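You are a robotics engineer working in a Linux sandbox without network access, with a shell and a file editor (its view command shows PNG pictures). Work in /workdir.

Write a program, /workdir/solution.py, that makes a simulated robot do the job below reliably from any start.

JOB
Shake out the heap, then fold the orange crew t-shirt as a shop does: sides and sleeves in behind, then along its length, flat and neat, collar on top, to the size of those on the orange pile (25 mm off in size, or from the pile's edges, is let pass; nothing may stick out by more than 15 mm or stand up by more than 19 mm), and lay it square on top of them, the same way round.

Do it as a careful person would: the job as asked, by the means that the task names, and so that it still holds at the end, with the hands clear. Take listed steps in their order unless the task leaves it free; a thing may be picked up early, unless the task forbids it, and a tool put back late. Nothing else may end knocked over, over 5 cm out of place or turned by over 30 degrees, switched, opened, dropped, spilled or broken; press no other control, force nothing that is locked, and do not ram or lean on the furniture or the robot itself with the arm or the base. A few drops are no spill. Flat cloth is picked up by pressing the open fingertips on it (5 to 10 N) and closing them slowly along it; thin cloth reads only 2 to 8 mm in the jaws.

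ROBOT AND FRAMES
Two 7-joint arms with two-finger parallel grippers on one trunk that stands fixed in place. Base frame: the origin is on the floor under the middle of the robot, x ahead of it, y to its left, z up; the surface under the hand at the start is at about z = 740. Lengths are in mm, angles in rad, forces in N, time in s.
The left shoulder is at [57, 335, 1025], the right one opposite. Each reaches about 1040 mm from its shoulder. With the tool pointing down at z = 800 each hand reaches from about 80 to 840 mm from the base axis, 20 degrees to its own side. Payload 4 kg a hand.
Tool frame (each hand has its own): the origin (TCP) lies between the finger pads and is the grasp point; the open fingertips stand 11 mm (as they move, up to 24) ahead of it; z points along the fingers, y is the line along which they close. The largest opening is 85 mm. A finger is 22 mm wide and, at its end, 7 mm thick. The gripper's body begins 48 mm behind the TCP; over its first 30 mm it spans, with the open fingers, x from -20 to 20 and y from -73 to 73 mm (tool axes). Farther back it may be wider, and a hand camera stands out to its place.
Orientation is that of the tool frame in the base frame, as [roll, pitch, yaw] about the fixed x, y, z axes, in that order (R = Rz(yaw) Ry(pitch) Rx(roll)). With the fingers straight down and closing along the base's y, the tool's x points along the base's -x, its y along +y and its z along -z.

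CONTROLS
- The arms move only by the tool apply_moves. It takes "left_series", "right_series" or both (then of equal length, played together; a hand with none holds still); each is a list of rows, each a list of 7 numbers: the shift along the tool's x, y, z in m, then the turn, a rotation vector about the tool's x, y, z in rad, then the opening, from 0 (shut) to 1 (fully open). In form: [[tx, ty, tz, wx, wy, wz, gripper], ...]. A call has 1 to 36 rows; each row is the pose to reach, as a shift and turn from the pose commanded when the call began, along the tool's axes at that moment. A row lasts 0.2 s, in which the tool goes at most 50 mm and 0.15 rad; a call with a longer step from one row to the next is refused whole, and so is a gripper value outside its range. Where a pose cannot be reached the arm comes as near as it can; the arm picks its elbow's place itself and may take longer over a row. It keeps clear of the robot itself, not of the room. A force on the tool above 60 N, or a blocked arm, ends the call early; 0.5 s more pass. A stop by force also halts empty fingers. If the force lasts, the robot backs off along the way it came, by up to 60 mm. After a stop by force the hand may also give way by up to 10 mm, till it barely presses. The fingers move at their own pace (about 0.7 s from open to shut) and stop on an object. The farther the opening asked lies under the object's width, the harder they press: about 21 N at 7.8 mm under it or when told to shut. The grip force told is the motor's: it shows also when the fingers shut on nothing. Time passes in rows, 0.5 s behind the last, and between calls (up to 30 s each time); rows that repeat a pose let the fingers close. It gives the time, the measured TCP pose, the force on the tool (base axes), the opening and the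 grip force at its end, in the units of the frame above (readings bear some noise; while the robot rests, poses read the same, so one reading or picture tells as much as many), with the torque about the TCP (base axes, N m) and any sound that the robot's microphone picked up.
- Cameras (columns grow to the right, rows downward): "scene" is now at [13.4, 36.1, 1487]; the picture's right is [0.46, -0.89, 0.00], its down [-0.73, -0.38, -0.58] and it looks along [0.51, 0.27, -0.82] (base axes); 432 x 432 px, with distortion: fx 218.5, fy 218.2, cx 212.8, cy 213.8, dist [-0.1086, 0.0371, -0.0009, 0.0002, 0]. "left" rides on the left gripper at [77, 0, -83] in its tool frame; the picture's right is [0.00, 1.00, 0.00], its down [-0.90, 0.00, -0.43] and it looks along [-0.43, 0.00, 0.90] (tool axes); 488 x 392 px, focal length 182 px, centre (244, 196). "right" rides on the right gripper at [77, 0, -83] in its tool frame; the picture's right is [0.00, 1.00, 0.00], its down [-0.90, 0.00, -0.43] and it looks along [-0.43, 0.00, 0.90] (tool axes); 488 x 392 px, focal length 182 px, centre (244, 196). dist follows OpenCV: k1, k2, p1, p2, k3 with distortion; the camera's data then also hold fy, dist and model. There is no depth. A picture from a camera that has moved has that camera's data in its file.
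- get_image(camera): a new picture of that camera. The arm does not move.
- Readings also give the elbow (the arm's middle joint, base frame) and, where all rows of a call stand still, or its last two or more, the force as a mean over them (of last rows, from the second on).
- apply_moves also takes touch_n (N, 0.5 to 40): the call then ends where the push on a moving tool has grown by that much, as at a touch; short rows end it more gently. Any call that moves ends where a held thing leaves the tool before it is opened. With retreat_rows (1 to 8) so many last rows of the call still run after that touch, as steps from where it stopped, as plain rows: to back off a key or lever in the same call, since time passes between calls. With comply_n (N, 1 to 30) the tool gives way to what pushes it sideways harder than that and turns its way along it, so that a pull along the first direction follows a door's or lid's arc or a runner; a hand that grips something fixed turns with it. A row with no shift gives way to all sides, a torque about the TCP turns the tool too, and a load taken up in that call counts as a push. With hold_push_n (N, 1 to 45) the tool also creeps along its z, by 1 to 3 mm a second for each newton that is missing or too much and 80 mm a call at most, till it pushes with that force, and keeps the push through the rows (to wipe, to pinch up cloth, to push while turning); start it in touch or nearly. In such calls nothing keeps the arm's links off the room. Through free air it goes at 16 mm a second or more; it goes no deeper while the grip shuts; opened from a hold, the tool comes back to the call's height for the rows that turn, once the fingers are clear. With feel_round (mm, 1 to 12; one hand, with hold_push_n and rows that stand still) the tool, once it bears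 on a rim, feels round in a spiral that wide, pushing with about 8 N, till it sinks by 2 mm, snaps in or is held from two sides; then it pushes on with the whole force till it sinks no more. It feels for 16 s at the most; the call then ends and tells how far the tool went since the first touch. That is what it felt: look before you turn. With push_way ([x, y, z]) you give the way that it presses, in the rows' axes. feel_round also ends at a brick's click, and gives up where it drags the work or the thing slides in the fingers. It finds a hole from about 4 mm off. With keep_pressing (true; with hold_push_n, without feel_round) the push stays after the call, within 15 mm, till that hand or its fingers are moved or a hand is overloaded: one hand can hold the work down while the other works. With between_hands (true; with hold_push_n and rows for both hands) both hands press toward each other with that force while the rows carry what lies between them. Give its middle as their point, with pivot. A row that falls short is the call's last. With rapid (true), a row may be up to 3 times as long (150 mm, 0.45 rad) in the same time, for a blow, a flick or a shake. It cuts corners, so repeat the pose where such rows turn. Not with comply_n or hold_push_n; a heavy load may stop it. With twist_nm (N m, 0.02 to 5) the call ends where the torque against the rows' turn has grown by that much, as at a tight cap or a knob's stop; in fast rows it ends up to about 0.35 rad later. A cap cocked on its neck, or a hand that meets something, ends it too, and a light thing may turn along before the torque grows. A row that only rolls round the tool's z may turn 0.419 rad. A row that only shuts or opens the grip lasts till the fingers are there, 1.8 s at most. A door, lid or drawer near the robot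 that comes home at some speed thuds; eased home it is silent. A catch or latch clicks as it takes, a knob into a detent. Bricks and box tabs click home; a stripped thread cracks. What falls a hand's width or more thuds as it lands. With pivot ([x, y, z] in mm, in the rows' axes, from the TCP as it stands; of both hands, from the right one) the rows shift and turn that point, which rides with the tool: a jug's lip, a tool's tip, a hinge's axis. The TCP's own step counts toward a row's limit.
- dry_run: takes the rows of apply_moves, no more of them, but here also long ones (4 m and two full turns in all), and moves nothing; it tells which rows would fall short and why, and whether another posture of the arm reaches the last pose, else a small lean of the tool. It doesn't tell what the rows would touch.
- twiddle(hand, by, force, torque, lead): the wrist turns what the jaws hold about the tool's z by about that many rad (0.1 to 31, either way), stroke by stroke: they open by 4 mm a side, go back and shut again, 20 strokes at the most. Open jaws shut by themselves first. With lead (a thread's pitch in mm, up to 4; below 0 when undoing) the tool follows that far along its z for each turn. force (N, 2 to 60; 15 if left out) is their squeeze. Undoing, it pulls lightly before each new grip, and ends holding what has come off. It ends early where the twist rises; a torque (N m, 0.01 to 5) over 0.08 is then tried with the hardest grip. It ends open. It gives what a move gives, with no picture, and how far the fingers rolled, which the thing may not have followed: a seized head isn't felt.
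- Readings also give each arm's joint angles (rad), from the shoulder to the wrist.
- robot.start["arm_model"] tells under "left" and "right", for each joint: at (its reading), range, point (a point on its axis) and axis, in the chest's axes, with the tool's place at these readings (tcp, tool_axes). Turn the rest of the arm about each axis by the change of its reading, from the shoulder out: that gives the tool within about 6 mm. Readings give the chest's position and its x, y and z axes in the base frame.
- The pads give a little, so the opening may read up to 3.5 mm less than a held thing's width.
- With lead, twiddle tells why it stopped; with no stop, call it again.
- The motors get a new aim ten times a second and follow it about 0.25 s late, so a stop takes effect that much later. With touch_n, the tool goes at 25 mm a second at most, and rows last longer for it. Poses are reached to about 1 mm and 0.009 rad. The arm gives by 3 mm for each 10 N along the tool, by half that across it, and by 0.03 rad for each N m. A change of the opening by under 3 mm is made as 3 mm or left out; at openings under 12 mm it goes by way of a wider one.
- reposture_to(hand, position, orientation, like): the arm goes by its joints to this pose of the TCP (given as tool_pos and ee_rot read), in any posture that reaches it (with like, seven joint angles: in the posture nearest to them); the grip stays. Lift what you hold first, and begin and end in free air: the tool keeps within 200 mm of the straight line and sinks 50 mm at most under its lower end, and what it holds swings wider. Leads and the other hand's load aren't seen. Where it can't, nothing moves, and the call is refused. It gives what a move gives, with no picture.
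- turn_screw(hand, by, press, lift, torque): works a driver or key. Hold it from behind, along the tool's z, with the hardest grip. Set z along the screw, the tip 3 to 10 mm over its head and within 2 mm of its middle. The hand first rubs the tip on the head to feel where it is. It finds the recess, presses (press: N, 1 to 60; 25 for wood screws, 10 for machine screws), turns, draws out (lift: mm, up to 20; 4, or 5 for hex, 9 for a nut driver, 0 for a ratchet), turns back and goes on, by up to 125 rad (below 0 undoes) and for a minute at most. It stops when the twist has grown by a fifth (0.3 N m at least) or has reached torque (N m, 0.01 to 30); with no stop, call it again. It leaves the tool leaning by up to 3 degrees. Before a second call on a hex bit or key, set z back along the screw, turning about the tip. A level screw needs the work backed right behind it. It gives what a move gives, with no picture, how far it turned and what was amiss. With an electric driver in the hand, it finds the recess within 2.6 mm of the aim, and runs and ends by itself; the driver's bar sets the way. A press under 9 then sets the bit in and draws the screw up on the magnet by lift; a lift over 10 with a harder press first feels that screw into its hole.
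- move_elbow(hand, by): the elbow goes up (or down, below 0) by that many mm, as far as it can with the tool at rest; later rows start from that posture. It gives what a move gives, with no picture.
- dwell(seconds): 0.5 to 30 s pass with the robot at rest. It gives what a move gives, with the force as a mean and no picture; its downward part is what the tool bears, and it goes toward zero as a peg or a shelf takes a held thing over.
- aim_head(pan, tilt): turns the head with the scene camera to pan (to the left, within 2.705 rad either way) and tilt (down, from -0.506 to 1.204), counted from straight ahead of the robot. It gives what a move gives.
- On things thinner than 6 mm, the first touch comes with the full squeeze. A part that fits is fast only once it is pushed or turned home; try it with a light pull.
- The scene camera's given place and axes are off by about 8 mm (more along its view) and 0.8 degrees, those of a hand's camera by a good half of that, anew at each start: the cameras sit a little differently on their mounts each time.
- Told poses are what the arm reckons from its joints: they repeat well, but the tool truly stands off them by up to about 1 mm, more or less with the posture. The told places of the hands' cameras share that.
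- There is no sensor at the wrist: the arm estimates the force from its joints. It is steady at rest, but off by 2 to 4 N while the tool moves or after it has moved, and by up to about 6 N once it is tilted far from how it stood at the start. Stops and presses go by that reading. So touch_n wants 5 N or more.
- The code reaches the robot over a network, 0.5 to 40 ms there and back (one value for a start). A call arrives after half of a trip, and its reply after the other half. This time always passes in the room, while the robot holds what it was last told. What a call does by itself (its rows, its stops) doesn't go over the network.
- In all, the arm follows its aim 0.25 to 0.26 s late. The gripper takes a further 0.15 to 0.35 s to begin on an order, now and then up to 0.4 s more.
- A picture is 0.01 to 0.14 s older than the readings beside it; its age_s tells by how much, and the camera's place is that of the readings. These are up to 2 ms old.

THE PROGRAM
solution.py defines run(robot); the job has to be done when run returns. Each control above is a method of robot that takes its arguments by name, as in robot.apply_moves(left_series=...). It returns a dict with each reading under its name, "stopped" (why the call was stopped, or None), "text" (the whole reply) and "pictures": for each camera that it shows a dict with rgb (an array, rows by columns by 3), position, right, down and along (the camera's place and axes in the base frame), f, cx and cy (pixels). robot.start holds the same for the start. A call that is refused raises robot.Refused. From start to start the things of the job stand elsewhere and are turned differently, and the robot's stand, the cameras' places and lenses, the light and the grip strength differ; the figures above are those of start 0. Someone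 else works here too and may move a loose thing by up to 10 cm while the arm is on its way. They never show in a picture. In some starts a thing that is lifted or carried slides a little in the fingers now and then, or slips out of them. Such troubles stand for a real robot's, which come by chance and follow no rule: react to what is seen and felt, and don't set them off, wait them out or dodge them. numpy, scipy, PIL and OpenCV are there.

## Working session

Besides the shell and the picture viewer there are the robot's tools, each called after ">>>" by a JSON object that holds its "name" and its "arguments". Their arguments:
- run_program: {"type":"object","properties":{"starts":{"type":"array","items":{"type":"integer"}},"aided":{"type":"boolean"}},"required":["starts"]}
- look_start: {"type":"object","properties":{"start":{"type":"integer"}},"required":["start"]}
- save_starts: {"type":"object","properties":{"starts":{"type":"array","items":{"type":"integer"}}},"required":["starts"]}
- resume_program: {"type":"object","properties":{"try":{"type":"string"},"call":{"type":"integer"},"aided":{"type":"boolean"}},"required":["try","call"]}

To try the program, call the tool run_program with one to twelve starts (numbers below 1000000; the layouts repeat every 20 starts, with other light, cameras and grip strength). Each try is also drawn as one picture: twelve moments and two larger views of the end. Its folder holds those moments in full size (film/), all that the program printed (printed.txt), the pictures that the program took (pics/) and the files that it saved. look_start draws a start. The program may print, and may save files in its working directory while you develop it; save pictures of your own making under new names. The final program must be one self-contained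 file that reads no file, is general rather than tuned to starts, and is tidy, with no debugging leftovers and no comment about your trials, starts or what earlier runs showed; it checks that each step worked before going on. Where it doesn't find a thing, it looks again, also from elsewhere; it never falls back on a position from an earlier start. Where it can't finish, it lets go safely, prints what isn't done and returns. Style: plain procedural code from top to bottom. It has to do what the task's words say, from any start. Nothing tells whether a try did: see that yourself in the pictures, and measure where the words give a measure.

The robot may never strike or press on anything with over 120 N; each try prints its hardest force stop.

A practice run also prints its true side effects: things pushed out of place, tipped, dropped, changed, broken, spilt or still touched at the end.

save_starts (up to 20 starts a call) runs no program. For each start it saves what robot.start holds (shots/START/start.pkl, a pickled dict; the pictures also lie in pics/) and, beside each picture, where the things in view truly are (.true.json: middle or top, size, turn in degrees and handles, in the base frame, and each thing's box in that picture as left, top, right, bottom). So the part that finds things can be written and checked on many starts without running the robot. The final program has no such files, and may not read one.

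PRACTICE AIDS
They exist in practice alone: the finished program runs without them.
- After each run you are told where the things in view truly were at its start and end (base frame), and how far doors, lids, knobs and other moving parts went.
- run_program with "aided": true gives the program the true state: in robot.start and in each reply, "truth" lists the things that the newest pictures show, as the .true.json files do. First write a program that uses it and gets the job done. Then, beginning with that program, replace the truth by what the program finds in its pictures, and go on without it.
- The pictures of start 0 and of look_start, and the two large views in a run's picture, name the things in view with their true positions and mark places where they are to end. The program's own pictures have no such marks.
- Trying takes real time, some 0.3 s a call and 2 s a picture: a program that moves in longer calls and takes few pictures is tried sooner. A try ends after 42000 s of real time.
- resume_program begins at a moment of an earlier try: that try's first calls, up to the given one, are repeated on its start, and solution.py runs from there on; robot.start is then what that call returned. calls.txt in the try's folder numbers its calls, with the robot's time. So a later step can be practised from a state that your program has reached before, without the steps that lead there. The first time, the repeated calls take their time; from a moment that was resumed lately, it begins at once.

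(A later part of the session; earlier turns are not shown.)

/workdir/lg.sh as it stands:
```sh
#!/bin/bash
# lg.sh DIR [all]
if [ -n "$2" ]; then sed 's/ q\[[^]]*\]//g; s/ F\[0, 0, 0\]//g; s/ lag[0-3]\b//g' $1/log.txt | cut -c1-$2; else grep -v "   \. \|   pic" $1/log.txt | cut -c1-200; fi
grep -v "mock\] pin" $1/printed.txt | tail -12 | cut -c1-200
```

```bash
cd /workdir; mkdir -p old/b011 && cp src/*.py old/b011/; for k in 124 125 126 127 128 129 130 131 132 133 134 135; do echo "=== $k K=$((k%12))"; ./lg.sh runs/011_start$k 2>&1 | cut -c1-190; done
```

```text
=== 124 K=4
6.1 pile {origin=[578,-207] angle=0.06 size=[372,287] top=779}
8.4 FIT {score=348 origin=[990,352] angle=2.22 ink=0.00 face=None area=38 neck=0.00 sh=[0.00,0.16] sl=[0.00,0.66] side=[0.00,0.00] hem=[0.00,0.00]}
9.7 pinch {right=[391,135]} 50
21.8 hang right 605
25.8 trail 318 630
28.6 pinch {left=[612,300]} 50
41.5 span 570 720 718
44.0 depth 434
46.3 lay
57.0 FIT {score=1246 origin=[946,312] angle=1.81 ink=0.00 face=None area=209 neck=0.95 sh=[0.78,0.96] sl=[0.04,0.91] side=[0.00,0.93] hem=[0.00,0.35]}
57.0 crease [-0.91,215] -10 [-245,577]
57.0 pinch {left=[471,405]} 32
70.2 swung
73.7 swung
81.5 swung
85.9 FIT {score=1246 origin=[949,287] angle=1.79 ink=0.00 face=None area=259 neck=0.97 sh=[0.30,0.89] sl=[0.00,0.95] side=[0.00,0.97] hem=[0.00,0.68]}
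85.9 side {right=[342,506] left=[227,30]} {left=155 right=156} [-144,-141]
85.9 pinch {left=[870,502] right=[381,511]} 40
97.5 swung
105.6 REFUSED it found no way there; nothing moved
105.6 repose right [2.01,0.23,1.43,1.40,2.87,-1.29,-3.06] [372,37,1193]
105.6 strip [[-118,-140],[143,116]] -7.78 676
105.6 pinch {left=[879,390] right=[930,186]} 50
116.8 swung
133.1 repose right [1.03,0.10,0.13,1.36,0.08,1.26,-0.21] [372,37,1192]
133.1 strip [[-158,-139],[128,116]] 333 673
133.1 pinch {left=[581,302] right=[630,88]} 64
142.6 over pile
146.0 on pile
=== 125 K=5
5.7 pile {origin=[611,-191] angle=-0.06 size=[370,286] top=779}
8.0 FIT {score=376 origin=[-66,68] angle=-0.89 ink=0.00 face=None area=44 neck=0.00 sh=[0.00,0.19] sl=[0.00,0.73] side=[0.00,0.00] hem=[0.00,0.00]}
9.6 pinch {right=[523,331]} 50
21.3 hang right 740
25.1 trail 353 794
25.1 pinch {left=[548,257]} 50
36.7 span 650 720 718
39.4 depth 450
41.8 lay
61.0 repose left [0.05,-0.21,0.20,1.29,-0.02,1.71,0.16] [357,381,1295]
61.0 FIT {score=1290 origin=[943,298] angle=1.74 ink=0.00 face=None area=209 neck=0.92 sh=[0.95,0.84] sl=[0.17,0.92] side=[0.00,0.83] hem=[0.00,0.27]}
61.0 crease [-0.95,231] -4.13 [-272,553]
61.0 pinch {left=[487,418]} 32
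74.2 swung
78.1 swung
86.0 swung
90.8 FIT {score=1290 origin=[955,257] angle=1.69 ink=0.00 face=None area=238 neck=0.84 sh=[0.53,0.83] sl=[0.00,0.93] side=[0.00,0.84] hem=[0.00,0.19]}
90.8 side {right=[337,511] left=[216,75]} {left=168 right=168} [-119,-121]
90.8 pinch {left=[855,463] right=[408,532]} 40
104.6 swung
124.2 repose right [1.03,0.10,0.13,1.37,0.08,1.26,-0.21] [372,36,1192]
124.2 strip [[-101,-133],[178,124]] 20 679
124.2 pinch {left=[878,390] right=[888,178]} 50
138.6 swung
145.3 strip [[-148,-161],[140,153]] 331 677
145.3 pinch {left=[573,319] right=[613,102]} 64
159.3 over pile
162.8 on pile
=== 126 K=6
7.0 pile {origin=[524,-191] angle=-0.26 size=[368,281] top=779}
8.9 FIT {score=390 origin=[-73,74] angle=-0.89 ink=0.00 face=None area=43 neck=0.00 sh=[0.00,0.18] sl=[0.00,0.76] side=[0.00,0.00] hem=[0.00,0.00]}
10.6 pinch {right=[515,336]} 50
12.3 SETBACK a move was refused: the controller broke the call off; the robot may have moved
21.1 FIT {score=396 origin=[-70,61] angle=-0.87 ink=0.00 face=None area=42 neck=0.00 sh=[0.00,0.14] sl=[0.00,0.76] side=[0.00,0.00] hem=[0.00,0.00]}
22.7 pinch {right=[519,337]} 50
38.5 hang right 740
41.7 trail 357 797
41.7 pinch {left=[528,241]} 50
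51.5 span 650 720 720
53.7 depth 394
56.2 lay
73.9 repose left [0.04,-0.21,0.20,1.28,-0.02,1.71,0.15] [357,380,1296]
73.9 FIT {score=1263 origin=[928,308] angle=1.71 ink=0.00 face=None area=197 neck=0.94 sh=[0.95,0.89] sl=[0.08,0.95] side=[0.00,0.83] hem=[0.00,0.08]}
73.9 crease [-0.97,262] 21 [-277,558]
73.9 pinch {left=[465,448]} 32
87.4 swung
91.2 swung
99.7 FIT {score=1263 origin=[943,241] angle=1.62 ink=0.00 face=None area=228 neck=0.93 sh=[0.39,0.87] sl=[0.00,0.96] side=[0.00,0.81] hem=[0.00,0.10]}
99.7 side {right=[343,512] left=[236,79]} {left=190 right=169} [-70,-119]
99.7 pinch {left=[852,472] right=[414,556]} 40
112.5 swung
130.8 repose right [1.06,0.10,0.16,1.37,0.07,1.26,-0.21] [373,36,1192]
130.8 strip [[-58,-127],[184,131]] 9 675
130.8 pinch {left=[855,421] right=[901,169]} 50
136.8 pinch {left=[842,412] right=[886,175]} 66
144.5 swung
149.5 strip [[-113,-156],[151,144]] 350 666
149.5 pinch {left=[553,347] right=[581,128]} 64
160.2 over pile
163.8 on pile
=== 127 K=7
6.8 pile {origin=[565,-298] angle=0.05 size=[356,276] top=779}
8.4 FIT {score=377 origin=[-67,71] angle=-0.89 ink=0.00 face=None area=42 neck=0.00 sh=[0.00,0.19] sl=[0.00,0.73] side=[0.00,0.00] hem=[0.00,0.00]}
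10.4 pinch {right=[520,334]} 50
20.0 hang right 740
23.2 trail 355 795
25.2 pinch {left=[523,221]} 50
35.6 span 650 720 720
38.0 depth 462
40.4 lay
51.3 FIT {score=1212 origin=[941,306] angle=1.75 ink=0.00 face=None area=194 neck=0.86 sh=[0.81,0.84] sl=[0.16,0.85] side=[0.00,0.89] hem=[0.00,0.35]}
51.3 crease [-0.88,254] 36 [-274,556]
51.3 pinch {left=[483,420]} 32
65.2 swung
68.8 swung
75.1 FIT {score=1212 origin=[966,242] angle=1.67 ink=0.00 face=None area=224 neck=0.89 sh=[0.40,0.89] sl=[0.00,0.97] side=[0.00,0.85] hem=[0.00,0.13]}
75.1 side {right=[339,509] left=[233,79]} {left=192 right=166} [-58,-119]
75.1 pinch {left=[864,466] right=[426,529]} 40
83.8 swung
102.9 repose right [0.98,0.10,0.07,1.37,0.08,1.26,-0.23] [372,36,1193]
102.9 strip [[-49,-132],[196,119]] 18 676
102.9 pinch {left=[870,429] right=[926,179]} 50
113.5 swung
119.1 strip [[-140,-165],[136,159]] 340 678
119.1 pinch {left=[590,313] right=[616,94]} 64
129.9 over pile
133.5 on pile
=== 128 K=8
5.8 pile {origin=[688,-195] angle=0.18 size=[367,283] top=779}
7.4 FIT {score=345 origin=[985,342] angle=2.19 ink=0.00 face=None area=39 neck=0.00 sh=[0.00,0.18] sl=[0.00,0.65] side=[0.00,0.00] hem=[0.00,0.00]}
9.2 pinch {right=[384,136]} 50
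18.6 hang right 709
22.4 trail 321 742
22.4 pinch {left=[610,295]} 50
35.2 span 650 720 719
37.6 depth 450
40.2 lay
50.4 FIT {score=1312 origin=[947,314] angle=1.78 ink=0.00 face=None area=207 neck=0.90 sh=[0.91,0.82] sl=[0.23,0.91] side=[0.00,0.93] hem=[0.00,0.32]}
50.4 crease [-0.99,248] 4.92 [-262,571]
50.4 pinch {left=[474,419]} 40
64.3 swung
67.9 swung
75.5 FIT {score=1312 origin=[951,372] angle=1.71 ink=0.00 face=None area=90 neck=0.00 sh=[0.00,0.00] sl=[0.00,0.00] side=[0.90,0.00] hem=[0.70,0.00]}
75.5 side {right=[-121,568] left=[33,16]} {left=72 right=124} [-277,-183]
75.5 SETBACK a side does not lie out for folding
=== 129 K=9
7.2 pile {origin=[617,-314] angle=0.03 size=[357,275] top=779}
9.4 FIT {score=385 origin=[-82,82] angle=-0.89 ink=0.00 face=None area=38 neck=0.00 sh=[0.00,0.15] sl=[0.00,0.74] side=[0.00,0.00] hem=[0.00,0.00]}
11.1 pinch {right=[509,333]} 50
=== 130 K=10
6.7 pile {origin=[542,-187] angle=-0.23 size=[366,281] top=779}
8.3 FIT {score=387 origin=[-69,80] angle=-0.90 ink=0.00 face=None area=44 neck=0.00 sh=[0.00,0.23] sl=[0.00,0.72] side=[0.00,0.00] hem=[0.00,0.00]}
9.9 pinch {right=[520,337]} 50
=== 131 K=11
6.9 pile {origin=[630,-313] angle=-0.05 size=[372,287] top=779}
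8.6 FIT {score=369 origin=[-70,83] angle=-0.90 ink=0.00 face=None area=42 neck=0.00 sh=[0.00,0.18] sl=[0.00,0.74] side=[0.00,0.00] hem=[0.00,0.00]}
10.2 pinch {right=[520,340]} 50
20.0 hang right 740
23.8 trail 368 804
23.8 pinch {left=[509,200]} 50
37.9 span 650 720 718
40.6 depth 430
43.0 lay
53.1 FIT {score=1228 origin=[955,288] angle=1.69 ink=0.00 face=None area=204 neck=0.93 sh=[0.96,0.91] sl=[0.15,0.95] side=[0.00,0.62] hem=[0.00,0.01]}
53.1 crease [-1.04,281] 25 [-288,548]
53.1 pinch {left=[505,430]} 40
68.2 swung
72.4 swung
80.8 SETBACK a hand could not get to its place
83.1 SETBACK a hand could not get to its place
87.0 SETBACK a hand could not get to its place
88.8 SETBACK a hand could not get to its place
90.6 SETBACK a hand could not get to its place
92.5 SETBACK a hand could not get to its place
95.2 SETBACK a hand could not get to its place
97.0 SETBACK a hand could not get to its place
99.0 SETBACK a hand could not get to its place
100.8 SETBACK a hand could not get to its place
102.6 SETBACK a hand could not get to its place
104.5 SETBACK a hand could not get to its place
106.3 SETBACK a hand could not get to its place
=== 132 K=0
6.8 pile {origin=[752,-202] angle=-0.18 size=[372,285] top=779}
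8.5 FIT {score=392 origin=[-63,72] angle=-0.91 ink=0.00 face=None area=45 neck=0.00 sh=[0.00,0.28] sl=[0.00,0.71] side=[0.00,0.00] hem=[0.00,0.00]}
10.1 pinch {right=[525,331]} 50
22.2 hang right 740
25.4 trail 355 796
25.4 pinch {left=[521,216]} 50
34.6 span 650 720 720
37.4 depth 434
39.7 lay
58.4 repose left [0.03,-0.21,0.18,1.28,-0.01,1.71,0.15] [358,380,1295]
58.4 FIT {score=1321 origin=[949,297] angle=1.72 ink=0.00 face=None area=211 neck=0.95 sh=[0.95,0.92] sl=[0.20,0.94] side=[0.00,0.83] hem=[0.00,0.11]}
58.4 crease [-0.98,248] 6.80 [-281,553]
58.4 pinch {left=[484,432]} 40
71.5 swung
75.1 swung
90.5 repose left [0.04,-0.21,0.19,1.29,-0.01,1.71,0.15] [357,380,1295]
90.5 FIT {score=1321 origin=[984,223] angle=1.64 ink=0.00 face=None area=225 neck=0.88 sh=[0.30,0.82] sl=[0.00,0.92] side=[0.00,0.85] hem=[0.00,0.13]}
90.5 side {right=[337,512] left=[224,96]} {left=188 right=175} [-81,-112]
90.5 pinch {left=[873,439] right=[450,523]} 40
103.7 swung
124.4 repose right [1.01,0.11,0.11,1.36,0.07,1.26,-0.21] [373,36,1192]
124.4 strip [[-69,-115],[173,133]] 4.71 675
124.4 pinch {left=[895,369] right=[926,162]} 50
133.7 swung
138.6 strip [[-117,-104],[153,138]] 356 678
138.6 pinch {left=[587,293] right=[615,135]} 64
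150.3 over pile
154.0 on pile
=== 133 K=1
6.8 pile {origin=[674,-328] angle=0.10 size=[366,283] top=779}
9.2 FIT {score=391 origin=[-67,84] angle=-0.89 ink=0.00 face=None area=41 neck=0.00 sh=[0.00,0.19] sl=[0.00,0.76] side=[0.00,0.00] hem=[0.00,0.00]}
10.8 pinch {right=[521,342]} 50
23.7 hang right 740
27.5 trail 365 802
30.2 pinch {left=[506,201]} 50
40.5 span 650 720 720
43.4 depth 442
45.7 lay
55.9 FIT {score=1296 origin=[946,315] angle=1.74 ink=0.00 face=None area=200 neck=0.90 sh=[0.94,0.95] sl=[0.14,0.96] side=[0.00,0.92] hem=[0.00,0.27]}
55.9 crease [-0.96,265] 27 [-287,560]
55.9 pinch {left=[490,433]} 40
65.7 swung
70.3 swung
79.5 FIT {score=1296 origin=[928,334] angle=1.84 ink=0.00 face=None area=90 neck=0.00 sh=[0.00,0.00] sl=[0.00,0.00] side=[0.00,0.00] hem=[0.21,0.00]}
79.5 side {right=[54,542] left=[55,20]} {left=95 right=212} [-245,-21]
79.5 SETBACK a side does not lie out for folding
=== 134 K=2
7.1 pile {origin=[565,-188] angle=-0.18 size=[363,280] top=779}
8.7 FIT {score=370 origin=[-70,72] angle=-0.90 ink=0.00 face=None area=43 neck=0.00 sh=[0.00,0.21] sl=[0.00,0.71] side=[0.00,0.00] hem=[0.00,0.00]}
10.3 pinch {right=[520,334]} 50
12.0 SETBACK a move was refused: the controller broke the call off; the robot may have moved
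20.6 FIT {score=382 origin=[-71,87] angle=-0.92 ink=0.00 face=None area=43 neck=0.00 sh=[0.00,0.30] sl=[0.00,0.69] side=[0.00,0.00] hem=[0.00,0.00]}
22.2 pinch {right=[525,334]} 50
33.8 hang right 740
36.9 trail 351 793
36.9 pinch {left=[538,231]} 50
48.2 span 650 720 721
50.4 depth 462
52.7 lay
62.0 FIT {score=1167 origin=[946,306] angle=1.75 ink=0.00 face=None area=200 neck=0.78 sh=[0.89,0.80] sl=[0.07,0.88] side=[0.00,0.91] hem=[0.00,0.29]}
62.0 crease [-0.95,246] 10 [-274,561]
62.0 pinch {left=[478,427]} 40
78.2 swung
81.8 swung
90.3 swung
97.8 REFUSED it found no way there; nothing moved
97.8 repose left [1.27,0.46,2.54,1.30,2.46,-2.01,-2.20] [358,382,1294]
97.8 FIT {score=1167 origin=[959,248] angle=1.67 ink=0.00 face=None area=227 neck=0.91 sh=[0.54,0.89] sl=[0.00,0.94] side=[0.00,0.92] hem=[0.00,0.26]}
97.8 side {right=[340,514] left=[216,56]} {left=196 right=161} [-57,-135]
97.8 SETBACK a side does not lie out for folding
=== 135 K=3
7.1 pile {origin=[530,-200] angle=-0.04 size=[366,281] top=779}
8.6 FIT {score=347 origin=[984,343] angle=2.21 ink=0.00 face=None area=39 neck=0.00 sh=[0.00,0.18] sl=[0.00,0.65] side=[0.00,0.00] hem=[0.00,0.00]}
10.0 pinch {right=[385,126]} 50
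19.4 hang right 657
22.9 trail 335 696
22.9 pinch {left=[566,264]} 50
33.2 span 636 720 718
35.3 depth 426
37.8 lay
47.0 FIT {score=1200 origin=[960,283] angle=1.75 ink=0.00 face=None area=194 neck=0.96 sh=[0.80,0.96] sl=[0.04,0.91] side=[0.00,0.72] hem=[0.00,0.05]}
47.0 crease [-1.09,296] 27 [-245,573]
47.0 pinch {left=[502,397]} 40
63.8 swung
67.3 swung
75.5 swung
82.3 REFUSED it found no way there; nothing moved
82.3 repose left [1.40,0.41,2.54,1.29,2.53,-1.96,-2.29] [356,380,1296]
82.3 FIT {score=1200 origin=[970,235] angle=1.69 ink=0.00 face=None area=260 neck=0.96 sh=[0.44,0.92] sl=[0.00,0.96] side=[0.00,0.97] hem=[0.00,0.95]}
82.3 side {right=[343,510] left=[222,17]} {left=169 right=150} [-111,-150]
82.3 pinch {left=[927,454] right=[423,517]} 40
96.0 swung
103.5 REFUSED it found no way there; nothing moved
103.5 repose left [1.64,0.35,2.58,1.30,2.64,-1.87,-2.40] [358,381,1295]
116.3 repose right [1.01,0.10,0.10,1.37,0.08,1.26,-0.23] [372,37,1193]
116.3 strip [[-106,-154],[140,106]] 3.74 672
116.3 pinch {left=[919,373] right=[960,121]} 50
123.9 pinch {right=[945,125]} 66
131.4 swung
138.0 REFUSED it found no way there; nothing moved
138.0 repose left [1.75,0.32,2.61,1.29,2.70,-1.85,-2.46] [357,380,1295]
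138.0 strip [[-167,-179],[102,113]] 339 664
138.0 pinch {left=[608,241] right=[627,82]} 64
150.2 SETBACK a hand could not get to its place
```

View /workdir/runs/011_start124/film.png

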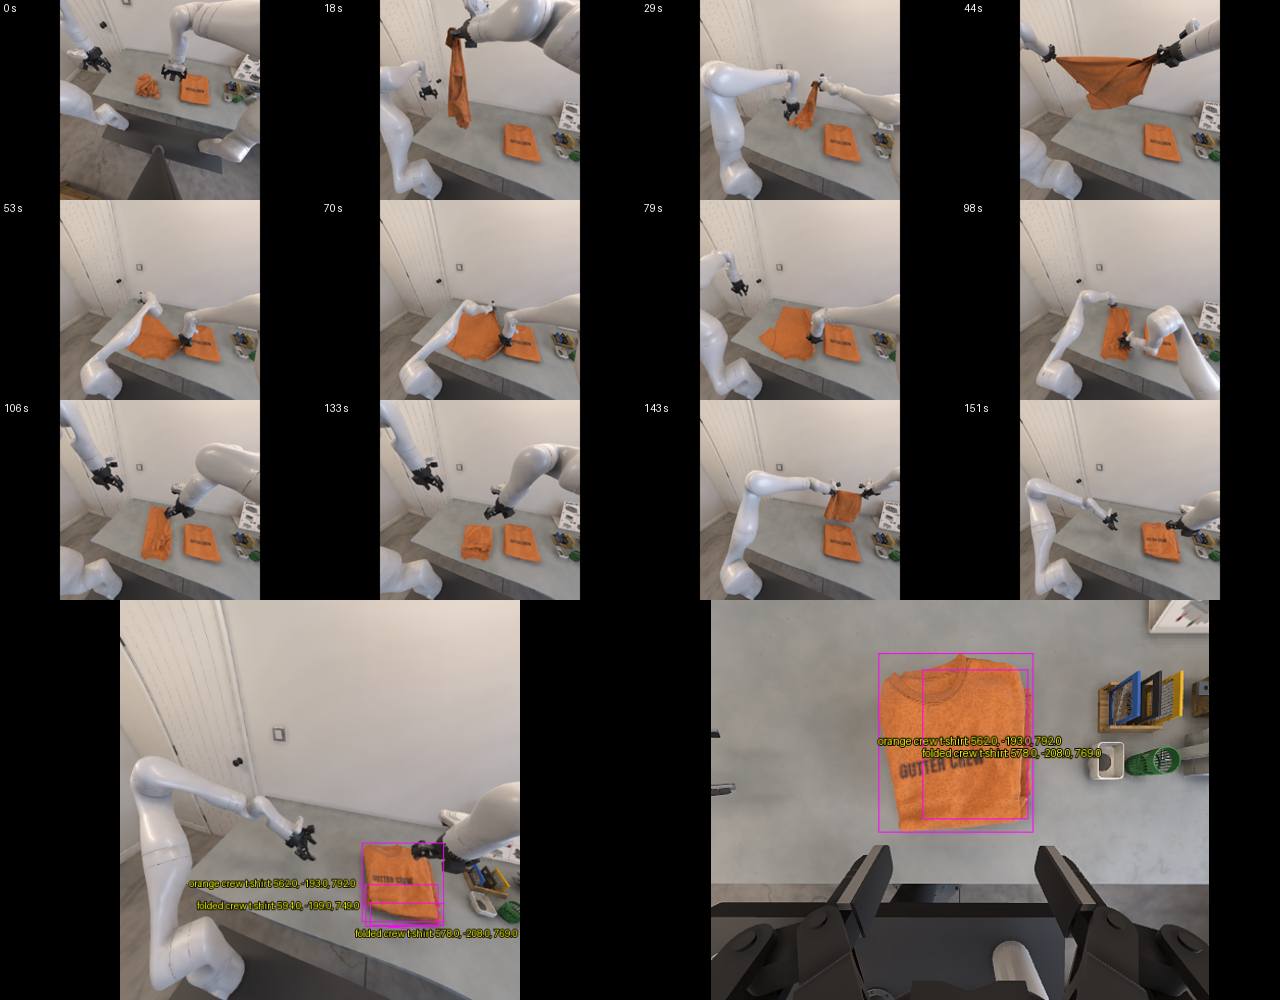

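```bash
cd /workdir && ./lg.sh runs/011_start124 250 | grep -v "  pic" | cut -c1-230; ls runs/011_start124/pics | grep png | tr '\n' ' '; cat tools/zoom.py tools/sheet.py
```

```text
3.8   . begin<run 12 | l [526,470,1143] F[1, 0, 0] w85.3 | r [444,-231,1162] F[-1, -1, 2] w85.3 
6.1   . find_pile<begin 2 | r [444,-230,1162] F[-2, -1, 2] w85.3 
6.1 pile {origin=[578,-207] angle=0.06 size=[372,287] top=779}
8.4   . look<shake_out 4 | l [357,380,1295] F[1, -1, 0] w85.3 | r [373,35,1193] F[-1, 0, 0] w85.3 
8.4 FIT {score=348 origin=[990,352] angle=2.22 ink=0.00 face=None area=38 neck=0.00 sh=[0.00,0.16] sl=[0.00,0.66] side=[0.00,0.00] hem=[0.00,0.00]}
9.7   . take_with<take_anywhere 3 | l [480,659,1151] F[-1, -1, 2] w85.3 | r [391,135,1001] F[-1, -3, 2] w85.3 
9.7 pinch {right=[391,135]} 50
11.4   . press_and_shut<pinch 5 | l [480,660,1150] w85.3 | r [392,135,765] F[0, -3, 3] w50.5 
15.3   . press_and_shut<pinch 3 | r [391,136,790] F[2, -2, 2] w5.5 
18.2   . take_lowest_point<lay_from_far_ends 8 | l [520,640,1079] F[0, 0, -1] w85.3 | r [451,255,1544] F[-2, 0, -1] w5.5 
21.8   . shake<take_lowest_point 6 | r [451,254,1545] F[-1, -1, -2] w5.5 
21.8 hang right 605
25.8   . take_lowest_point<lay_from_far_ends 13 | l [477,212,1033] F[1, 0, 0] w85.3 | r [834,84,1169] F[-1, 0, 1] w5.5 
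25.8 trail 318 630
28.6   . take_lowest_point<lay_from_far_ends 6 | l [476,211,1032] F[2, -1, 1] w85.3 
28.6 pinch {left=[612,300]} 50
30.8   . press_and_shut<pinch 8 | l [612,300,763] F[1, 0, 1] w49.9 
34.3   . press_and_shut<pinch 3 | l [611,300,789] w4.3 
38.0   . raise_between<lay_from_far_ends 10 | l [521,613,1440] F[0, -1, 0] w4.3 | r [523,41,1437] F[-2, -1, 0] w5.2 
41.5   . raise_between<lay_from_far_ends 8 | l [522,685,1439] F[0, -3, 0] w4.3 | r [522,-31,1439] F[-2, 3, -2] w5.2 
41.5 span 570 720 718
44.0   . raise_between<lay_from_far_ends 9 | l [522,686,1439] F[1, -3, -2] w4.3 | r [522,-31,1439] F[-1, 2, 0] w5.2 
44.0 depth 434
46.3   . lay_down<lay_from_far_ends 9 | l [347,806,1230] F[0, -1, -2] w4.1 | r [243,99,1232] F[0, 0, 1] w5.2 
46.3 lay
49.9   . lay_down<lay_from_far_ends 14 | l [839,514,789] F[-1, -2, 0] w4.1 | r [444,-62,825] F[0, 1, 2] w5.2 
50.6   . spread_out<lay_down 1 | l [838,514,770] F[1, -1, 2] w4.1 
53.3   . spread_out<lay_down 4 | l [840,516,866] F[1, -2, 1] w52.8 
57.0   . look<shake_out 7 | l [358,381,1296] F[1, 0, 0] w84.7 
57.0 FIT {score=1246 origin=[946,312] angle=1.81 ink=0.00 face=None area=209 neck=0.95 sh=[0.78,0.96] sl=[0.04,0.91] side=[0.00,0.93] hem=[0.00,0.35]}
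57.0 crease [-0.91,215] -10 [-245,577]
57.0 pinch {left=[471,405]} 32
59.7   . press_and_shut<pinch 9 | l [472,406,769] F[0, 0, 1] w32.5 
65.7   . press_and_shut<pinch 3 | l [472,406,793] F[1, -1, 1] w3.5 
70.2   . swing_over<open_flap 20 | l [947,106,777] w3.2 
70.2 swung
71.0   . fold_right_side<fold_and_lay 1 | r [444,-62,841] F[2, 0, 1] w5.2 
73.7   . swing_over<fold_right_side 11 | l [927,217,788] F[0, 0, 2] w3.2 | r [421,25,863] F[1, -1, 1] w5.2 
73.7 swung
74.5   . release<fold_right_side 1 | l [927,217,778] F[0, -1, 2] w3.2 
76.6   . let_go<release 4 | l [918,255,875] F[1, 2, 1] w24.4 
79.0   . fold_right_side<fold_and_lay 6 | l [480,661,1150] F[2, -1, 0] w24.4 
81.5   . swing_over<fold_right_side 6 | r [398,110,793] F[0, -2, 3] w4.9 
81.5 swung
82.2   . release<fold_right_side 1 | r [397,109,781] F[1, -3, 3] w4.9 
84.0   . let_go<release 4 | r [388,146,880] F[-2, -1, 2] w24.1 
85.9   . look<fold_and_lay 4 | l [359,381,1296] F[1, 0, 1] w85.3 | r [372,36,1194] F[0, 0, 2] w84.7 
85.9 FIT {score=1246 origin=[949,287] angle=1.79 ink=0.00 face=None area=259 neck=0.97 sh=[0.30,0.89] sl=[0.00,0.95] side=[0.00,0.97] hem=[0.00,0.68]}
85.9 side {right=[342,506] left=[227,30]} {left=155 right=156} [-144,-141]
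85.9 pinch {left=[870,502] right=[381,511]} 40
89.7   . press_and_shut<pinch 9 | l [857,501,767] F[2, 0, 4] w40.0 | r [373,495,766] F[2, -1, 2] w40.0 
94.0   . press_and_shut<pinch 3 | l [856,501,793] F[0, 0, 1] w3.2 | r [373,493,790] F[0, -1, 3] w4.3 
97.5   . swing_over<fold_left_side 11 | l [887,367,791] F[1, 1, 1] w3.2 | r [452,136,790] F[-1, -2, 1] w4.3 
97.5 swung
98.4   . release<fold_left_side 1 | l [887,367,782] F[2, 0, 2] w3.2 | r [452,137,779] F[0, 0, 3] w4.3 
100.9   . let_go<release 4 | l [895,330,882] F[2, 0, 0] w24.4 | r [461,100,878] F[0, -1, 0] w24.4 
105.6   . look<fold_and_lay 7 | l [358,381,1295] w84.7 | r [372,37,1193] F[0, 0, 2] w85.3 
105.6 REFUSED it found no way there; nothing moved
105.6 repose right [2.01,0.23,1.43,1.40,2.87,-1.29,-3.06] [372,37,1193]
105.6 strip [[-118,-140],[143,116]] -7.78 676
105.6 pinch {left=[879,390] right=[930,186]} 50
110.4   . press_and_shut<pinch 9 | l [868,391,769] F[1, 0, 1] w49.9 | r [914,175,766] F[-2, 0, 1] w50.5 
113.1   . press_and_shut<pinch 3 | l [867,390,795] w4.1 | r [913,172,790] F[-3, -1, 2] w2.0 
116.8   . swing_over<fold_length 11 | l [408,268,806] F[1, 0, 1] w4.1 | r [458,56,807] F[-2, -2, 2] w2.0 
116.8 swung
117.6   . release<fold_length 1 | l [408,268,790] F[1, 1, 3] w4.1 | r [457,56,790] F[-1, -1, 3] w2.0 
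119.3   . let_go<release 4 | l [370,259,888] F[1, 0, 2] w24.1 | r [420,47,890] F[2, -1, 3] w24.1 
121.4   . look<fold_and_lay 5 | l [358,381,1295] F[1, 0, 0] w85.3 | r [372,36,1193] F[0, 0, 1] w85.3 
133.1 repose right [1.03,0.10,0.13,1.36,0.08,1.26,-0.21] [372,37,1192]
133.1 strip [[-158,-139],[128,116]] 333 673
133.1 pinch {left=[581,302] right=[630,88]} 64
135.9   . press_and_shut<pinch 8 | l [582,307,769] F[0, 2, 1] w64.1 | r [632,82,770] F[0, -2, 3] w64.1 
138.0   . press_and_shut<pinch 3 | l [582,308,796] F[1, -1, 0] w6.7 | r [632,80,797] F[2, -1, 2] w3.2 
142.6   . lift_onto_pile<fold_and_lay 19 | l [751,-73,1151] w6.4 | r [764,-310,1158] F[-2, -1, 1] w3.2 
142.6 over pile
146.0   . lift_onto_pile<fold_and_lay 14 | l [410,-103,828] F[1, 0, 1] w6.7 | r [420,-329,826] F[1, -1, 2] w2.9 
146.0 on pile
148.0   . let_go<lift_onto_pile 4 | l [387,-104,928] F[2, 1, -1] w50.5 | r [398,-331,926] F[2, -1, 1] w50.5 
151.1   . finale<fold_and_lay 6 | l [519,194,887] F[0, 1, 2] w85.3 | r [421,-207,1093] F[0, -2, 2] w85.3 
000_left.png 000_right.png 000_scene.png 005_right.png 007_left.png 008_right.png 016_scene.png 018_left.png 028_scene.png 030_scene.png 036_left.png 042_scene.png 045_scene.png 051_scene.png 055_left.png 056_right.png 062_scene.png 067_left.png 068_right.png 074_scene.png 078_left.png 079_right.png 086_scene.png 088_scene.png 091_left.png 092_right.png 093_scene.png """zoom.py NAME COLS x0 x1 y0 y1 res z files... : ortho crops"""
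import sys; sys.path.insert(0,'/workdir/tools')
import numpy as np, cv2, vz
n,c=sys.argv[1],int(sys.argv[2]); x0,x1,y0,y1,res,z=map(float,sys.argv[3:9])
ims=[]
for f in sys.argv[9:]:
    im=vz.ortho(vz.load(f),z,x0,x1,y0,y1,res,True).copy()
    cv2.putText(im,f.split('start')[-1].replace('/pics',''),(30,26),0,.5,(255,255,255)); ims.append(im)
while len(ims)%c: ims.append(ims[0]*0)
vz.save(np.vstack([np.hstack(ims[i:i+c]) for i in range(0,len(ims),c)]),n)
import sys,glob,cv2,numpy as np
from PIL import Image
def sheet(files,cols,name,scale=1.0):
    ims=[]
    for f in files:
        im=np.array(Image.open(f).convert('RGB'))
        t=np.zeros((432,488,3),np.uint8); t[:im.shape[0],:im.shape[1]]=im[:432,:488]
        cv2.putText(t,f.split('/')[-3][-3:]+' '+f.split('/')[-1][:-4],(4,425),0,.5,(255,255,0),1)
        ims.append(cv2.resize(t,None,fx=scale,fy=scale,interpolation=cv2.INTER_AREA))
    while len(ims)%cols: ims.append(ims[0]*0)
    Image.fromarray(np.vstack([np.hstack(ims[i:i+cols]) for i in range(0,len(ims),cols)])).save('/workdir/view/'+name+'.png')
if __name__=='__main__':
    sheet(sys.argv[4:],int(sys.argv[1]),sys.argv[2],float(sys.argv[3]))
```

```bash
cd /workdir && for k in 126 129 130 134; do echo "== $k"; ls runs/011_start$k; head -14 runs/011_start$k/log.txt | grep -v "  pic" | cut -c1-260; head -14 runs/011_start$k/calls.txt | cut -c1-200; cat runs/011_start$k/printed.txt | tail -3; done; ls runs | grep 010
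```

```text
== 126
calls.txt
film
film.png
log.txt
pics
printed.txt
solution.py
3.5   . begin<run 12 | l [525,470,1142] F[0, 1, 0] w85.2 lag1 q[-1.1, 0.2, -1.0, 1.5, 0.2, 1.1, -0.2] | r [443,-231,1163] F[-1, 0, 1] w85.2 lag1 q[0.5, -0.1, 0.1, 1.7, 0.2, 1.2, -0.4] 
5.7   . find_pile<begin 2 | r [443,-231,1163] F[-1, 0, 1] w85.2 lag1 q[0.5, -0.1, 0.1, 1.7, 0.2, 1.2, -0.4] 
7.0   . find_pile<begin 2 | r [333,-190,1163] F[-2, 0, 0] w85.2 lag1 q[0.6, -0.3, -0.1, 1.8, 0.2, 1.3, -0.7] 
7.0 pile {origin=[524,-191] angle=-0.26 size=[368,281] top=779}
8.9   . look<shake_out 4 | l [357,379,1295] F[1, 0, 1] w85.2 lag1 q[-1.2, -0.3, -0.6, 1.3, -0.4, 1.8, 0.5] | r [372,36,1192] F[-1, 0, 0] w85.2 lag1 q[0.7, 0.1, -0.2, 1.4, 0.1, 1.3, -0.3] 
8.9 FIT {score=390 origin=[-73,74] angle=-0.89 ink=0.00 face=None area=43 neck=0.00 sh=[0.00,0.18] sl=[0.00,0.76] side=[0.00,0.00] hem=[0.00,0.00]}
10.6   . take_with<take_anywhere 3 | l [481,658,1151] F[0, -2, 2] w85.2 lag2 q[-1.0, 0.4, -0.6, 1.1, 0.3, 1.5, -0.2] | r [515,336,1004] F[-3, 0, 2] w85.2 lag4 q[0.9, 0.8, -0.2, 1.1, 0.3, 0.5, -0.2] 
10.6 pinch {right=[515,336]} 50
12.3   . press_and_shut<pinch 5 | l [480,660,1150] F[-1, -1, 1] w85.2 lag1 q[-1.0, 0.4, -0.6, 1.1, 0.3, 1.5, -0.2] | r [510,326,767] F[-3, 0, 0] w50.4 lag1 q[0.8, 1.1, -0.3, 1.0, 0.3, 0.5, 0.0] 
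12.3 SETBACK a move was refused: the controller broke the call off; the robot may have moved
1 3.5 s apply_moves
2 4.8 s aim_head
3 5.7 s apply_moves
4 5.8 s get_image
5 7.0 s apply_moves
6 7.1 s get_image
7 8.9 s apply_moves
8 9.0 s get_image
9 9.0 s get_image
10 10.6 s apply_moves
11 12.3 s apply_moves
12 19.1 s apply_moves
13 21.1 s apply_moves
14 21.1 s get_image
== 129
log.txt
pics
printed.txt
solution.py
3.6   . begin<run 13 | l [525,470,1143] F[0, -1, 0] w85.1 lag1 q[-0.7, 0.1, -0.4, 1.5, 0.1, 1.1, -0.1] | r [443,-231,1164] F[-1, 2, -2] w85.1 lag1 q[0.5, -0.1, 0.1, 1.7, 0.2, 1.2, -0.4] 
5.9   . find_pile<begin 2 | r [443,-230,1164] F[-1, 1, -2] w85.1 lag1 q[0.5, -0.1, 0.1, 1.7, 0.2, 1.2, -0.4] 
7.2   . find_pile<begin 2 | r [424,-313,1163] F[-2, 2, -2] w85.1 lag1 q[0.4, -0.2, 0.3, 1.7, 0.1, 1.2, -0.2] 
7.2 pile {origin=[617,-314] angle=0.03 size=[357,275] top=779}
9.4   . look<shake_out 4 | l [358,380,1296] F[0, -2, 1] w85.1 lag1 q[-0.7, -0.2, -0.3, 1.3, -0.2, 1.7, 0.4] | r [372,36,1193] F[-1, 2, -2] w85.1 lag1 q[0.7, 0.1, -0.2, 1.4, 0.1, 1.3, -0.3] 
9.4 FIT {score=385 origin=[-82,82] angle=-0.89 ink=0.00 face=None area=38 neck=0.00 sh=[0.00,0.15] sl=[0.00,0.74] side=[0.00,0.00] hem=[0.00,0.00]}
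11.1   . take_with<take_anywhere 3 | l [480,660,1151] F[-2, -1, 3] w85.1 lag1 q[-0.8, 0.4, -0.2, 1.1, 0.1, 1.4, -0.1] | r [509,333,1004] F[-1, 0, 0] w85.1 lag4 q[0.9, 0.8, -0.2, 1.1, 0.3, 0.5, -0.2] 
11.1 pinch {right=[509,333]} 50
12.6   . press_and_shut<pinch 5 | l [480,660,1150] F[-1, 0, 0] w85.1 lag1 q[-0.8, 0.4, -0.2, 1.1, 0.1, 1.4, -0.1] | r [505,323,768] F[0, 1, 0] w50.4 lag1 q[0.8, 1.1, -0.3, 1.0, 0.3, 0.5, 0.0] 
== 130
log.txt
pics
printed.txt
solution.py
3.5   . begin<run 12 | l [524,469,1143] F[0, 1, 2] w85.2 lag1 q[-0.8, 0.2, -0.6, 1.5, 0.1, 1.1, -0.1] | r [443,-230,1164] F[-3, 2, 1] w85.2 lag1 q[0.5, -0.1, 0.2, 1.7, 0.2, 1.2, -0.4] 
5.7   . find_pile<begin 2 | r [444,-230,1163] F[-2, 3, 0] w85.2 lag1 q[0.6, -0.1, 0.2, 1.7, 0.2, 1.2, -0.4] 
6.7   . find_pile<begin 2 | r [352,-188,1163] F[-1, 1, -1] w85.2 lag1 q[0.6, -0.2, -0.1, 1.8, 0.3, 1.3, -0.7] 
6.7 pile {origin=[542,-187] angle=-0.23 size=[366,281] top=779}
8.3   . look<shake_out 4 | l [357,380,1295] F[0, 1, 0] w85.2 lag1 q[-0.9, -0.2, -0.4, 1.3, -0.3, 1.7, 0.4] | r [372,37,1193] F[-1, 0, -1] w85.2 lag1 q[0.8, 0.1, -0.2, 1.4, 0.1, 1.3, -0.3] 
8.3 FIT {score=387 origin=[-69,80] angle=-0.90 ink=0.00 face=None area=44 neck=0.00 sh=[0.00,0.23] sl=[0.00,0.72] side=[0.00,0.00] hem=[0.00,0.00]}
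9.9   . take_with<take_anywhere 3 | l [480,660,1150] F[1, -1, 2] w85.2 lag1 q[-0.9, 0.4, -0.4, 1.1, 0.2, 1.5, -0.1] | r [521,337,1004] F[0, 2, 2] w85.2 lag4 q[0.9, 0.8, -0.2, 1.1, 0.3, 0.5, -0.2] 
9.9 pinch {right=[520,337]} 50
11.4   . press_and_shut<pinch 5 | l [480,660,1150] F[0, 0, 1] w85.2 lag1 q[-0.9, 0.4, -0.4, 1.1, 0.2, 1.4, -0.1] | r [516,328,768] F[0, 1, 0] w50.4 lag1 q[0.8, 1.2, -0.3, 1.0, 0.3, 0.5, 0.1] 
== 134
calls.txt
film
film.png
log.txt
pics
printed.txt
solution.py
3.9   . begin<run 13 | l [525,470,1143] F[-3, 2, 1] w85.1 lag0 q[-0.0, 0.1, 0.3, 1.5, -0.1, 1.1, 0.1] | r [443,-231,1163] F[-2, 0, 0] w85.1 lag1 q[0.4, -0.1, 0.0, 1.7, 0.2, 1.2, -0.4] 
6.1   . find_pile<begin 2 | r [443,-230,1163] F[-2, 0, 1] w85.1 lag1 q[0.4, -0.1, 0.0, 1.7, 0.2, 1.2, -0.4] 
7.1   . find_pile<begin 2 | r [374,-186,1163] F[-2, 0, 1] w85.1 lag1 q[0.4, -0.2, -0.2, 1.7, 0.2, 1.2, -0.6] 
7.1 pile {origin=[565,-188] angle=-0.18 size=[363,280] top=779}
8.7   . look<shake_out 4 | l [357,381,1295] F[-1, 1, 0] w85.1 lag1 q[0.1, -0.2, 0.2, 1.3, -0.0, 1.7, 0.2] | r [372,38,1193] F[-2, 0, 0] w85.1 lag1 q[0.6, 0.1, -0.3, 1.3, 0.2, 1.3, -0.3] 
8.7 FIT {score=370 origin=[-70,72] angle=-0.90 ink=0.00 face=None area=43 neck=0.00 sh=[0.00,0.21] sl=[0.00,0.71] side=[0.00,0.00] hem=[0.00,0.00]}
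10.3   . take_with<take_anywhere 3 | l [479,661,1151] F[-3, 0, 1] w85.1 lag2 q[-0.3, 0.4, 0.6, 1.1, -0.3, 1.5, 0.2] | r [520,333,1003] F[-3, 1, 3] w85.1 lag3 q[0.8, 0.8, -0.3, 1.1, 0.4, 0.5, -0.3] 
10.3 pinch {right=[520,334]} 50
12.0   . press_and_shut<pinch 5 | l [480,660,1150] F[-2, 3, 1] w85.1 lag1 q[-0.3, 0.4, 0.6, 1.1, -0.3, 1.5, 0.2] | r [516,324,768] F[-2, 1, 1] w50.3 lag1 q[0.8, 1.2, -0.4, 1.0, 0.4, 0.5, -0.0] 
12.0 SETBACK a move was refused: the controller broke the call off; the robot may have moved
1 3.9 s apply_moves
2 5.1 s aim_head
3 6.1 s apply_moves
4 6.1 s get_image
5 7.1 s apply_moves
6 7.1 s get_image
7 8.7 s apply_moves
8 8.7 s get_image
9 8.8 s get_image
10 10.3 s apply_moves
11 12.0 s apply_moves
12 18.6 s apply_moves
13 20.6 s apply_moves
14 20.6 s get_image
010_start112
010_start113
010_start114
010_start115
010_start116
010_start117
010_start118
010_start119
010_start120
010_start121
010_start122
010_start123head: cannot open 'runs/011_start129/calls.txt' for reading: No such file or directory
head: cannot open 'runs/011_start130/calls.txt' for reading: No such file or directory
```

```bash
cd /workdir && for k in 124 126 129 130 133 134; do echo "== $k"; stat -c '%y %n' runs/011_start$k/pics/*.png runs/011_start$k/log.txt runs/011_start$k/printed.txt | sed 's/\.[0-9]* +0000//; s/runs.*\///' | cut -c12- | tr '\n' ';' | cut -c1-900; echo; done; for k in 112 113 114 115 116 117 118 119 120 121 122 123; do ls runs/010_start$k/film.png >/dev/null 2>&1 || (echo "no film $k"; tail -3 runs/010_start$k/log.txt | cut -c1-200); done; grep -l "broke the call" runs/*/log.txt runs/*/printed.txt; ls -d runs/* | while read d; do [ -f $d/film.png ] || echo nofilm $d; done
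```

```text
== 124
00:00:00 000_left.png;00:00:00 000_right.png;00:00:00 000_scene.png;00:00:00 005_right.png;00:00:00 007_left.png;00:00:00 008_right.png;00:00:00 016_scene.png;00:00:00 018_left.png;00:00:00 028_scene.png;00:00:00 030_scene.png;00:00:00 036_left.png;00:00:00 042_scene.png;00:00:00 045_scene.png;00:00:00 051_scene.png;00:00:00 055_left.png;00:00:00 056_right.png;00:00:00 062_scene.png;00:00:00 067_left.png;00:00:00 068_right.png;00:00:00 074_scene.png;00:00:00 078_left.png;00:00:00 079_right.png;00:00:00 086_scene.png;00:00:00 088_scene.png;00:00:00 091_left.png;00:00:00 092_right.png;00:00:00 093_scene.png;07:36:17 log.txt;05:58:13 printed.txt;

== 126
00:00:00 000_left.png;00:00:00 000_right.png;00:00:00 000_scene.png;00:00:00 005_right.png;00:00:00 007_right.png;00:00:00 009_left.png;00:00:00 010_right.png;00:00:00 018_left.png;00:00:00 019_right.png;00:00:00 028_scene.png;00:00:00 030_left.png;00:00:00 038_scene.png;00:00:00 040_scene.png;00:00:00 046_left.png;00:00:00 053_scene.png;00:00:00 056_scene.png;00:00:00 061_left.png;00:00:00 062_right.png;00:00:00 068_scene.png;00:00:00 073_left.png;00:00:00 074_right.png;00:00:00 083_scene.png;00:00:00 087_left.png;00:00:00 088_right.png;00:00:00 093_scene.png;00:00:00 095_scene.png;00:00:00 098_left.png;00:00:00 099_right.png;00:00:00 100_scene.png;07:42:17 log.txt;06:00:07 printed.txt;

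== 129
00:00:00 000_left.png;00:00:00 000_right.png;00:00:00 000_scene.png;00:00:00 005_right.png;00:00:00 007_right.png;00:00:00 009_left.png;00:00:00 010_right.png;06:01:20 log.txt;05:58:14 printed.txt;

== 130
00:00:00 000_left.png;00:00:00 000_right.png;00:00:00 000_scene.png;00:00:00 005_right.png;00:00:00 007_right.png;00:00:00 009_left.png;00:00:00 010_right.png;06:01:17 log.txt;05:58:14 printed.txt;

== 133
00:00:00 000_left.png;00:00:00 000_right.png;00:00:00 000_scene.png;00:00:00 005_right.png;00:00:00 007_right.png;00:00:00 009_left.png;00:00:00 010_right.png;00:00:00 019_scene.png;00:00:00 021_left.png;00:00:00 030_scene.png;00:00:00 032_scene.png;00:00:00 039_left.png;00:00:00 044_scene.png;00:00:00 048_scene.png;00:00:00 055_left.png;00:00:00 056_right.png;07:06:59 log.txt;05:58:15 printed.txt;

== 134
00:00:00 000_left.png;00:00:00 000_right.png;00:00:00 000_scene.png;00:00:00 005_right.png;00:00:00 007_right.png;00:00:00 009_left.png;00:00:00 010_right.png;00:00:00 018_left.png;00:00:00 019_right.png;00:00:00 028_scene.png;00:00:00 030_left.png;00:00:00 038_scene.png;00:00:00 040_scene.png;00:00:00 046_left.png;00:00:00 053_scene.png;00:00:00 056_scene.png;00:00:00 062_scene.png;00:00:00 067_left.png;00:00:00 068_right.png;07:16:58 log.txt;06:00:10 printed.txt;

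no film 115
10.3   . take_with<take_anywhere 3 | l [479,660,1151] F[-1, 1, 3] w85.3 lag2 q[-0.8, 0.4, -0.2, 1.1, 0.1, 1.5, -0.1] | r [387,127,1000] F[1, -2, -1] w85.3 lag1 q[0.9, 0.6, -0.1, 1.1, 0.1, 1.4, -0.0] 
10.3 pinch {right=[388,126]} 50
11.8   . press_and_shut<pinch 5 | l [479,660,1150] F[-1, 1, 0] w85.3 lag1 q[-0.8, 0.4, -0.2, 1.1, 0.1, 1.4, -0.1] | r [388,127,765] F[1, -1, 1] w50.4 lag1 q[0.9, 0.9, -0.1, 1.4, 0.1, 0.8, -0.0] 
runs/011_start126/log.txt
runs/011_start134/log.txt
runs/005_start102/printed.txt
nofilm runs/002_start1
nofilm runs/005_start103
nofilm runs/010_start115
nofilm runs/011_start129
nofilm runs/011_start130
```

```bash
cd /workdir && for k in 124 125 126 127 128 131 132 133 134 135; do echo "== $k K=$((k%12))"; grep "press_and_shut" runs/011_start$k/log.txt | sed 's/ q\[[^]]*\]//g; s/ lag[0-9]*//g; s/  . press_and_shut<pinch//' | awk '{t=$1; if (NR%2==0) printf("%.1f s (t=%s) %s\n", t-p, t, substr($0, index($0,$2))); p=t}' | cut -c1-140; done
```

```text
== 124 K=4
3.9 s (t=15.3) 3  3 | r [391,136,790] F[2, -2, 2] w5.5 
3.5 s (t=34.3) 34.3  3 | l [611,300,789] F[0, 0, 0] w4.3 
6.0 s (t=65.7) 3 | l [472,406,793] F[1, -1, 1] w3.5 
4.3 s (t=94.0) 3 | l [856,501,793] F[0, 0, 1] w3.2 | r [373,493,790] F[0, -1, 3] w4.3 
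2.7 s (t=113.1) 3.1  3 | l [867,390,795] F[0, 0, 0] w4.1 | r [913,172,790] F[-3, -1, 2] w2.0 
2.1 s (t=138.0) 38.0  3 | l [582,308,796] F[1, -1, 0] w6.7 | r [632,80,797] F[2, -1, 2] w3.2 
== 125 K=5
3.9 s (t=15.7) 3 | r [518,320,793] F[-2, -1, 1] w5.3 
2.4 s (t=31.0) 31.0  3 | l [548,258,789] F[1, 1, 1] w5.3 
5.8 s (t=69.8) 3 | l [487,418,792] F[0, -1, -3] w4.1 
6.7 s (t=101.1) 3 | l [843,463,793] F[2, 0, -1] w4.1 | r [402,511,786] F[0, -2, 0] w3.2 
6.7 s (t=135.0) 35.0  3 | l [866,391,793] F[0, 0, 1] w6.0 | r [869,168,789] F[-1, -1, -1] w3.2 
5.9 s (t=154.1) 3 | l [573,325,793] F[2, -1, -1] w7.1 | r [613,95,791] F[-3, -1, -1] w1.2 
== 126 K=6
12.0 s (t=24.3) 5 | l [480,660,1150] F[1, 1, 0] w84.8 | r [514,327,770] F[0, 1, 1] w50.4 
13.1 s (t=43.7) 5 | l [528,240,763] F[0, 0, 5] w50.0 
30.5 s (t=76.7) 9 | l [465,448,770] F[0, 0, 1] w32.4 
20.9 s (t=103.7) 9 | l [842,471,768] F[1, 0, 3] w40.0 | r [395,541,762] F[-2, 1, 4] w40.4 
4.3 s (t=109.0) 4 | l [842,471,793] F[-1, -1, -2] w4.0 | r [406,536,787] F[-1, 0, 0] w2.4 
2.1 s (t=136.8) 4 | l [845,421,792] F[-2, 0, 2] w0.0 | r [883,160,788] F[-2, 0, 1] w0.0 
2.7 s (t=140.9) 40.9  4 | l [833,412,793] F[-2, 0, 0] w2.4 | r [870,166,789] F[-2, 0, 0] w2.4 
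3.1 s (t=155.3) 4 | l [554,352,797] F[0, 0, 2] w7.6 | r [583,123,797] F[0, 0, 0] w8.0 
== 127 K=7
3.1 s (t=15.1) 4 | r [515,322,791] F[0, -1, 1] w4.8 
2.7 s (t=30.1) 4 | l [523,221,789] F[-1, 0, 1] w4.5 
6.7 s (t=60.7) 4 | l [484,423,795] F[0, 1, 0] w2.4 
0.9 s (t=79.2) 2  2 | l [854,468,769] F[-1, -2, 4] w40.3 | r [418,511,762] F[0, 0, 2] w40.0 
26.0 s (t=107.1) 9 | l [862,431,772] F[-4, 0, 7] w50.9 | r [910,170,764] F[-1, 0, 2] w50.4 
12.4 s (t=122.0) 8 | l [592,320,765] F[0, 1, 5] w64.8 | r [618,89,766] F[0, 0, 0] w64.0 
== 128 K=8
2.9 s (t=13.6) 4 | r [384,135,790] F[-1, 0, 0] w4.3 
4.1 s (t=29.1) 4 | l [611,295,789] F[1, 1, 0] w3.3 
6.1 s (t=59.4) 4  4 | l [474,423,790] F[0, 0, 0] w4.3 
== 131 K=11
3.3 s (t=15.0) 4 | r [514,328,790] F[1, -4, 0] w4.8 
4.9 s (t=32.3) 4 | l [508,200,789] F[0, 0, -1] w4.0 
7.1 s (t=63.2) 4 | l [507,434,794] F[1, -1, 0] w4.3 
== 132 K=0
3.0 s (t=14.8) 3 | r [520,319,791] F[0, 0, 1] w4.4 
2.3 s (t=29.6) 3 | l [521,216,789] F[1, 0, -1] w4.0 
5.9 s (t=67.0) 3 | l [485,429,792] F[0, -2, 1] w3.6 
6.6 s (t=100.2) 3 | l [860,434,792] F[-1, -2, 0] w4.4 | r [441,504,786] F[1, -1, 0] w3.6 
3.1 s (t=131.0) 31.0  3 | l [881,365,793] F[0, -3, 0] w6.4 | r [909,152,792] F[1, 2, 1] w2.8 
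2.4 s (t=144.8) 3 | l [588,296,797] F[1, 2, 0] w6.4 | r [617,126,798] F[1, 0, 0] w6.4 
== 133 K=1
2.9 s (t=15.9) 3 | r [515,331,792] F[1, -2, 2] w4.8 
2.7 s (t=35.1) 35.1  3 | l [505,201,789] F[0, 3, -2] w4.4 
2.1 s (t=61.3) 3  3 | l [492,433,791] F[2, 0, -2] w4.4 
== 134 K=2
11.7 s (t=23.7) 5 | l [480,660,1150] F[-1, 3, 1] w84.7 | r [520,324,770] F[-2, 1, 2] w50.3 
14.2 s (t=40.4) 8 | l [538,230,765] F[-2, 1, 8] w49.6 
23.0 s (t=65.8) 9 | l [479,428,769] F[-2, 2, 2] w40.0 
== 135 K=3
2.9 s (t=14.4) 3 | r [385,125,789] F[-1, 1, -2] w5.3 
3.1 s (t=27.8) 3 | l [566,265,789] F[1, -1, 0] w4.4 
7.1 s (t=58.2) 3 | l [502,396,796] F[0, -2, -1] w2.4 
6.7 s (t=92.5) 3 | l [911,449,790] F[-2, -2, 1] w2.0 | r [413,495,786] F[-1, 0, 0] w3.6 
2.7 s (t=123.9) 3.9  3 | l [901,372,789] F[-2, 0, 0] w2.0 | r [940,114,784] F[-1, 2, -1] w0.0 
2.7 s (t=127.9) 3 | r [925,118,786] F[-1, 3, -1] w2.0 
3.7 s (t=145.8) 3 | l [608,243,793] F[0, -2, -1] w6.5 | r [628,76,792] F[-1, 1, -2] w8.0 
```

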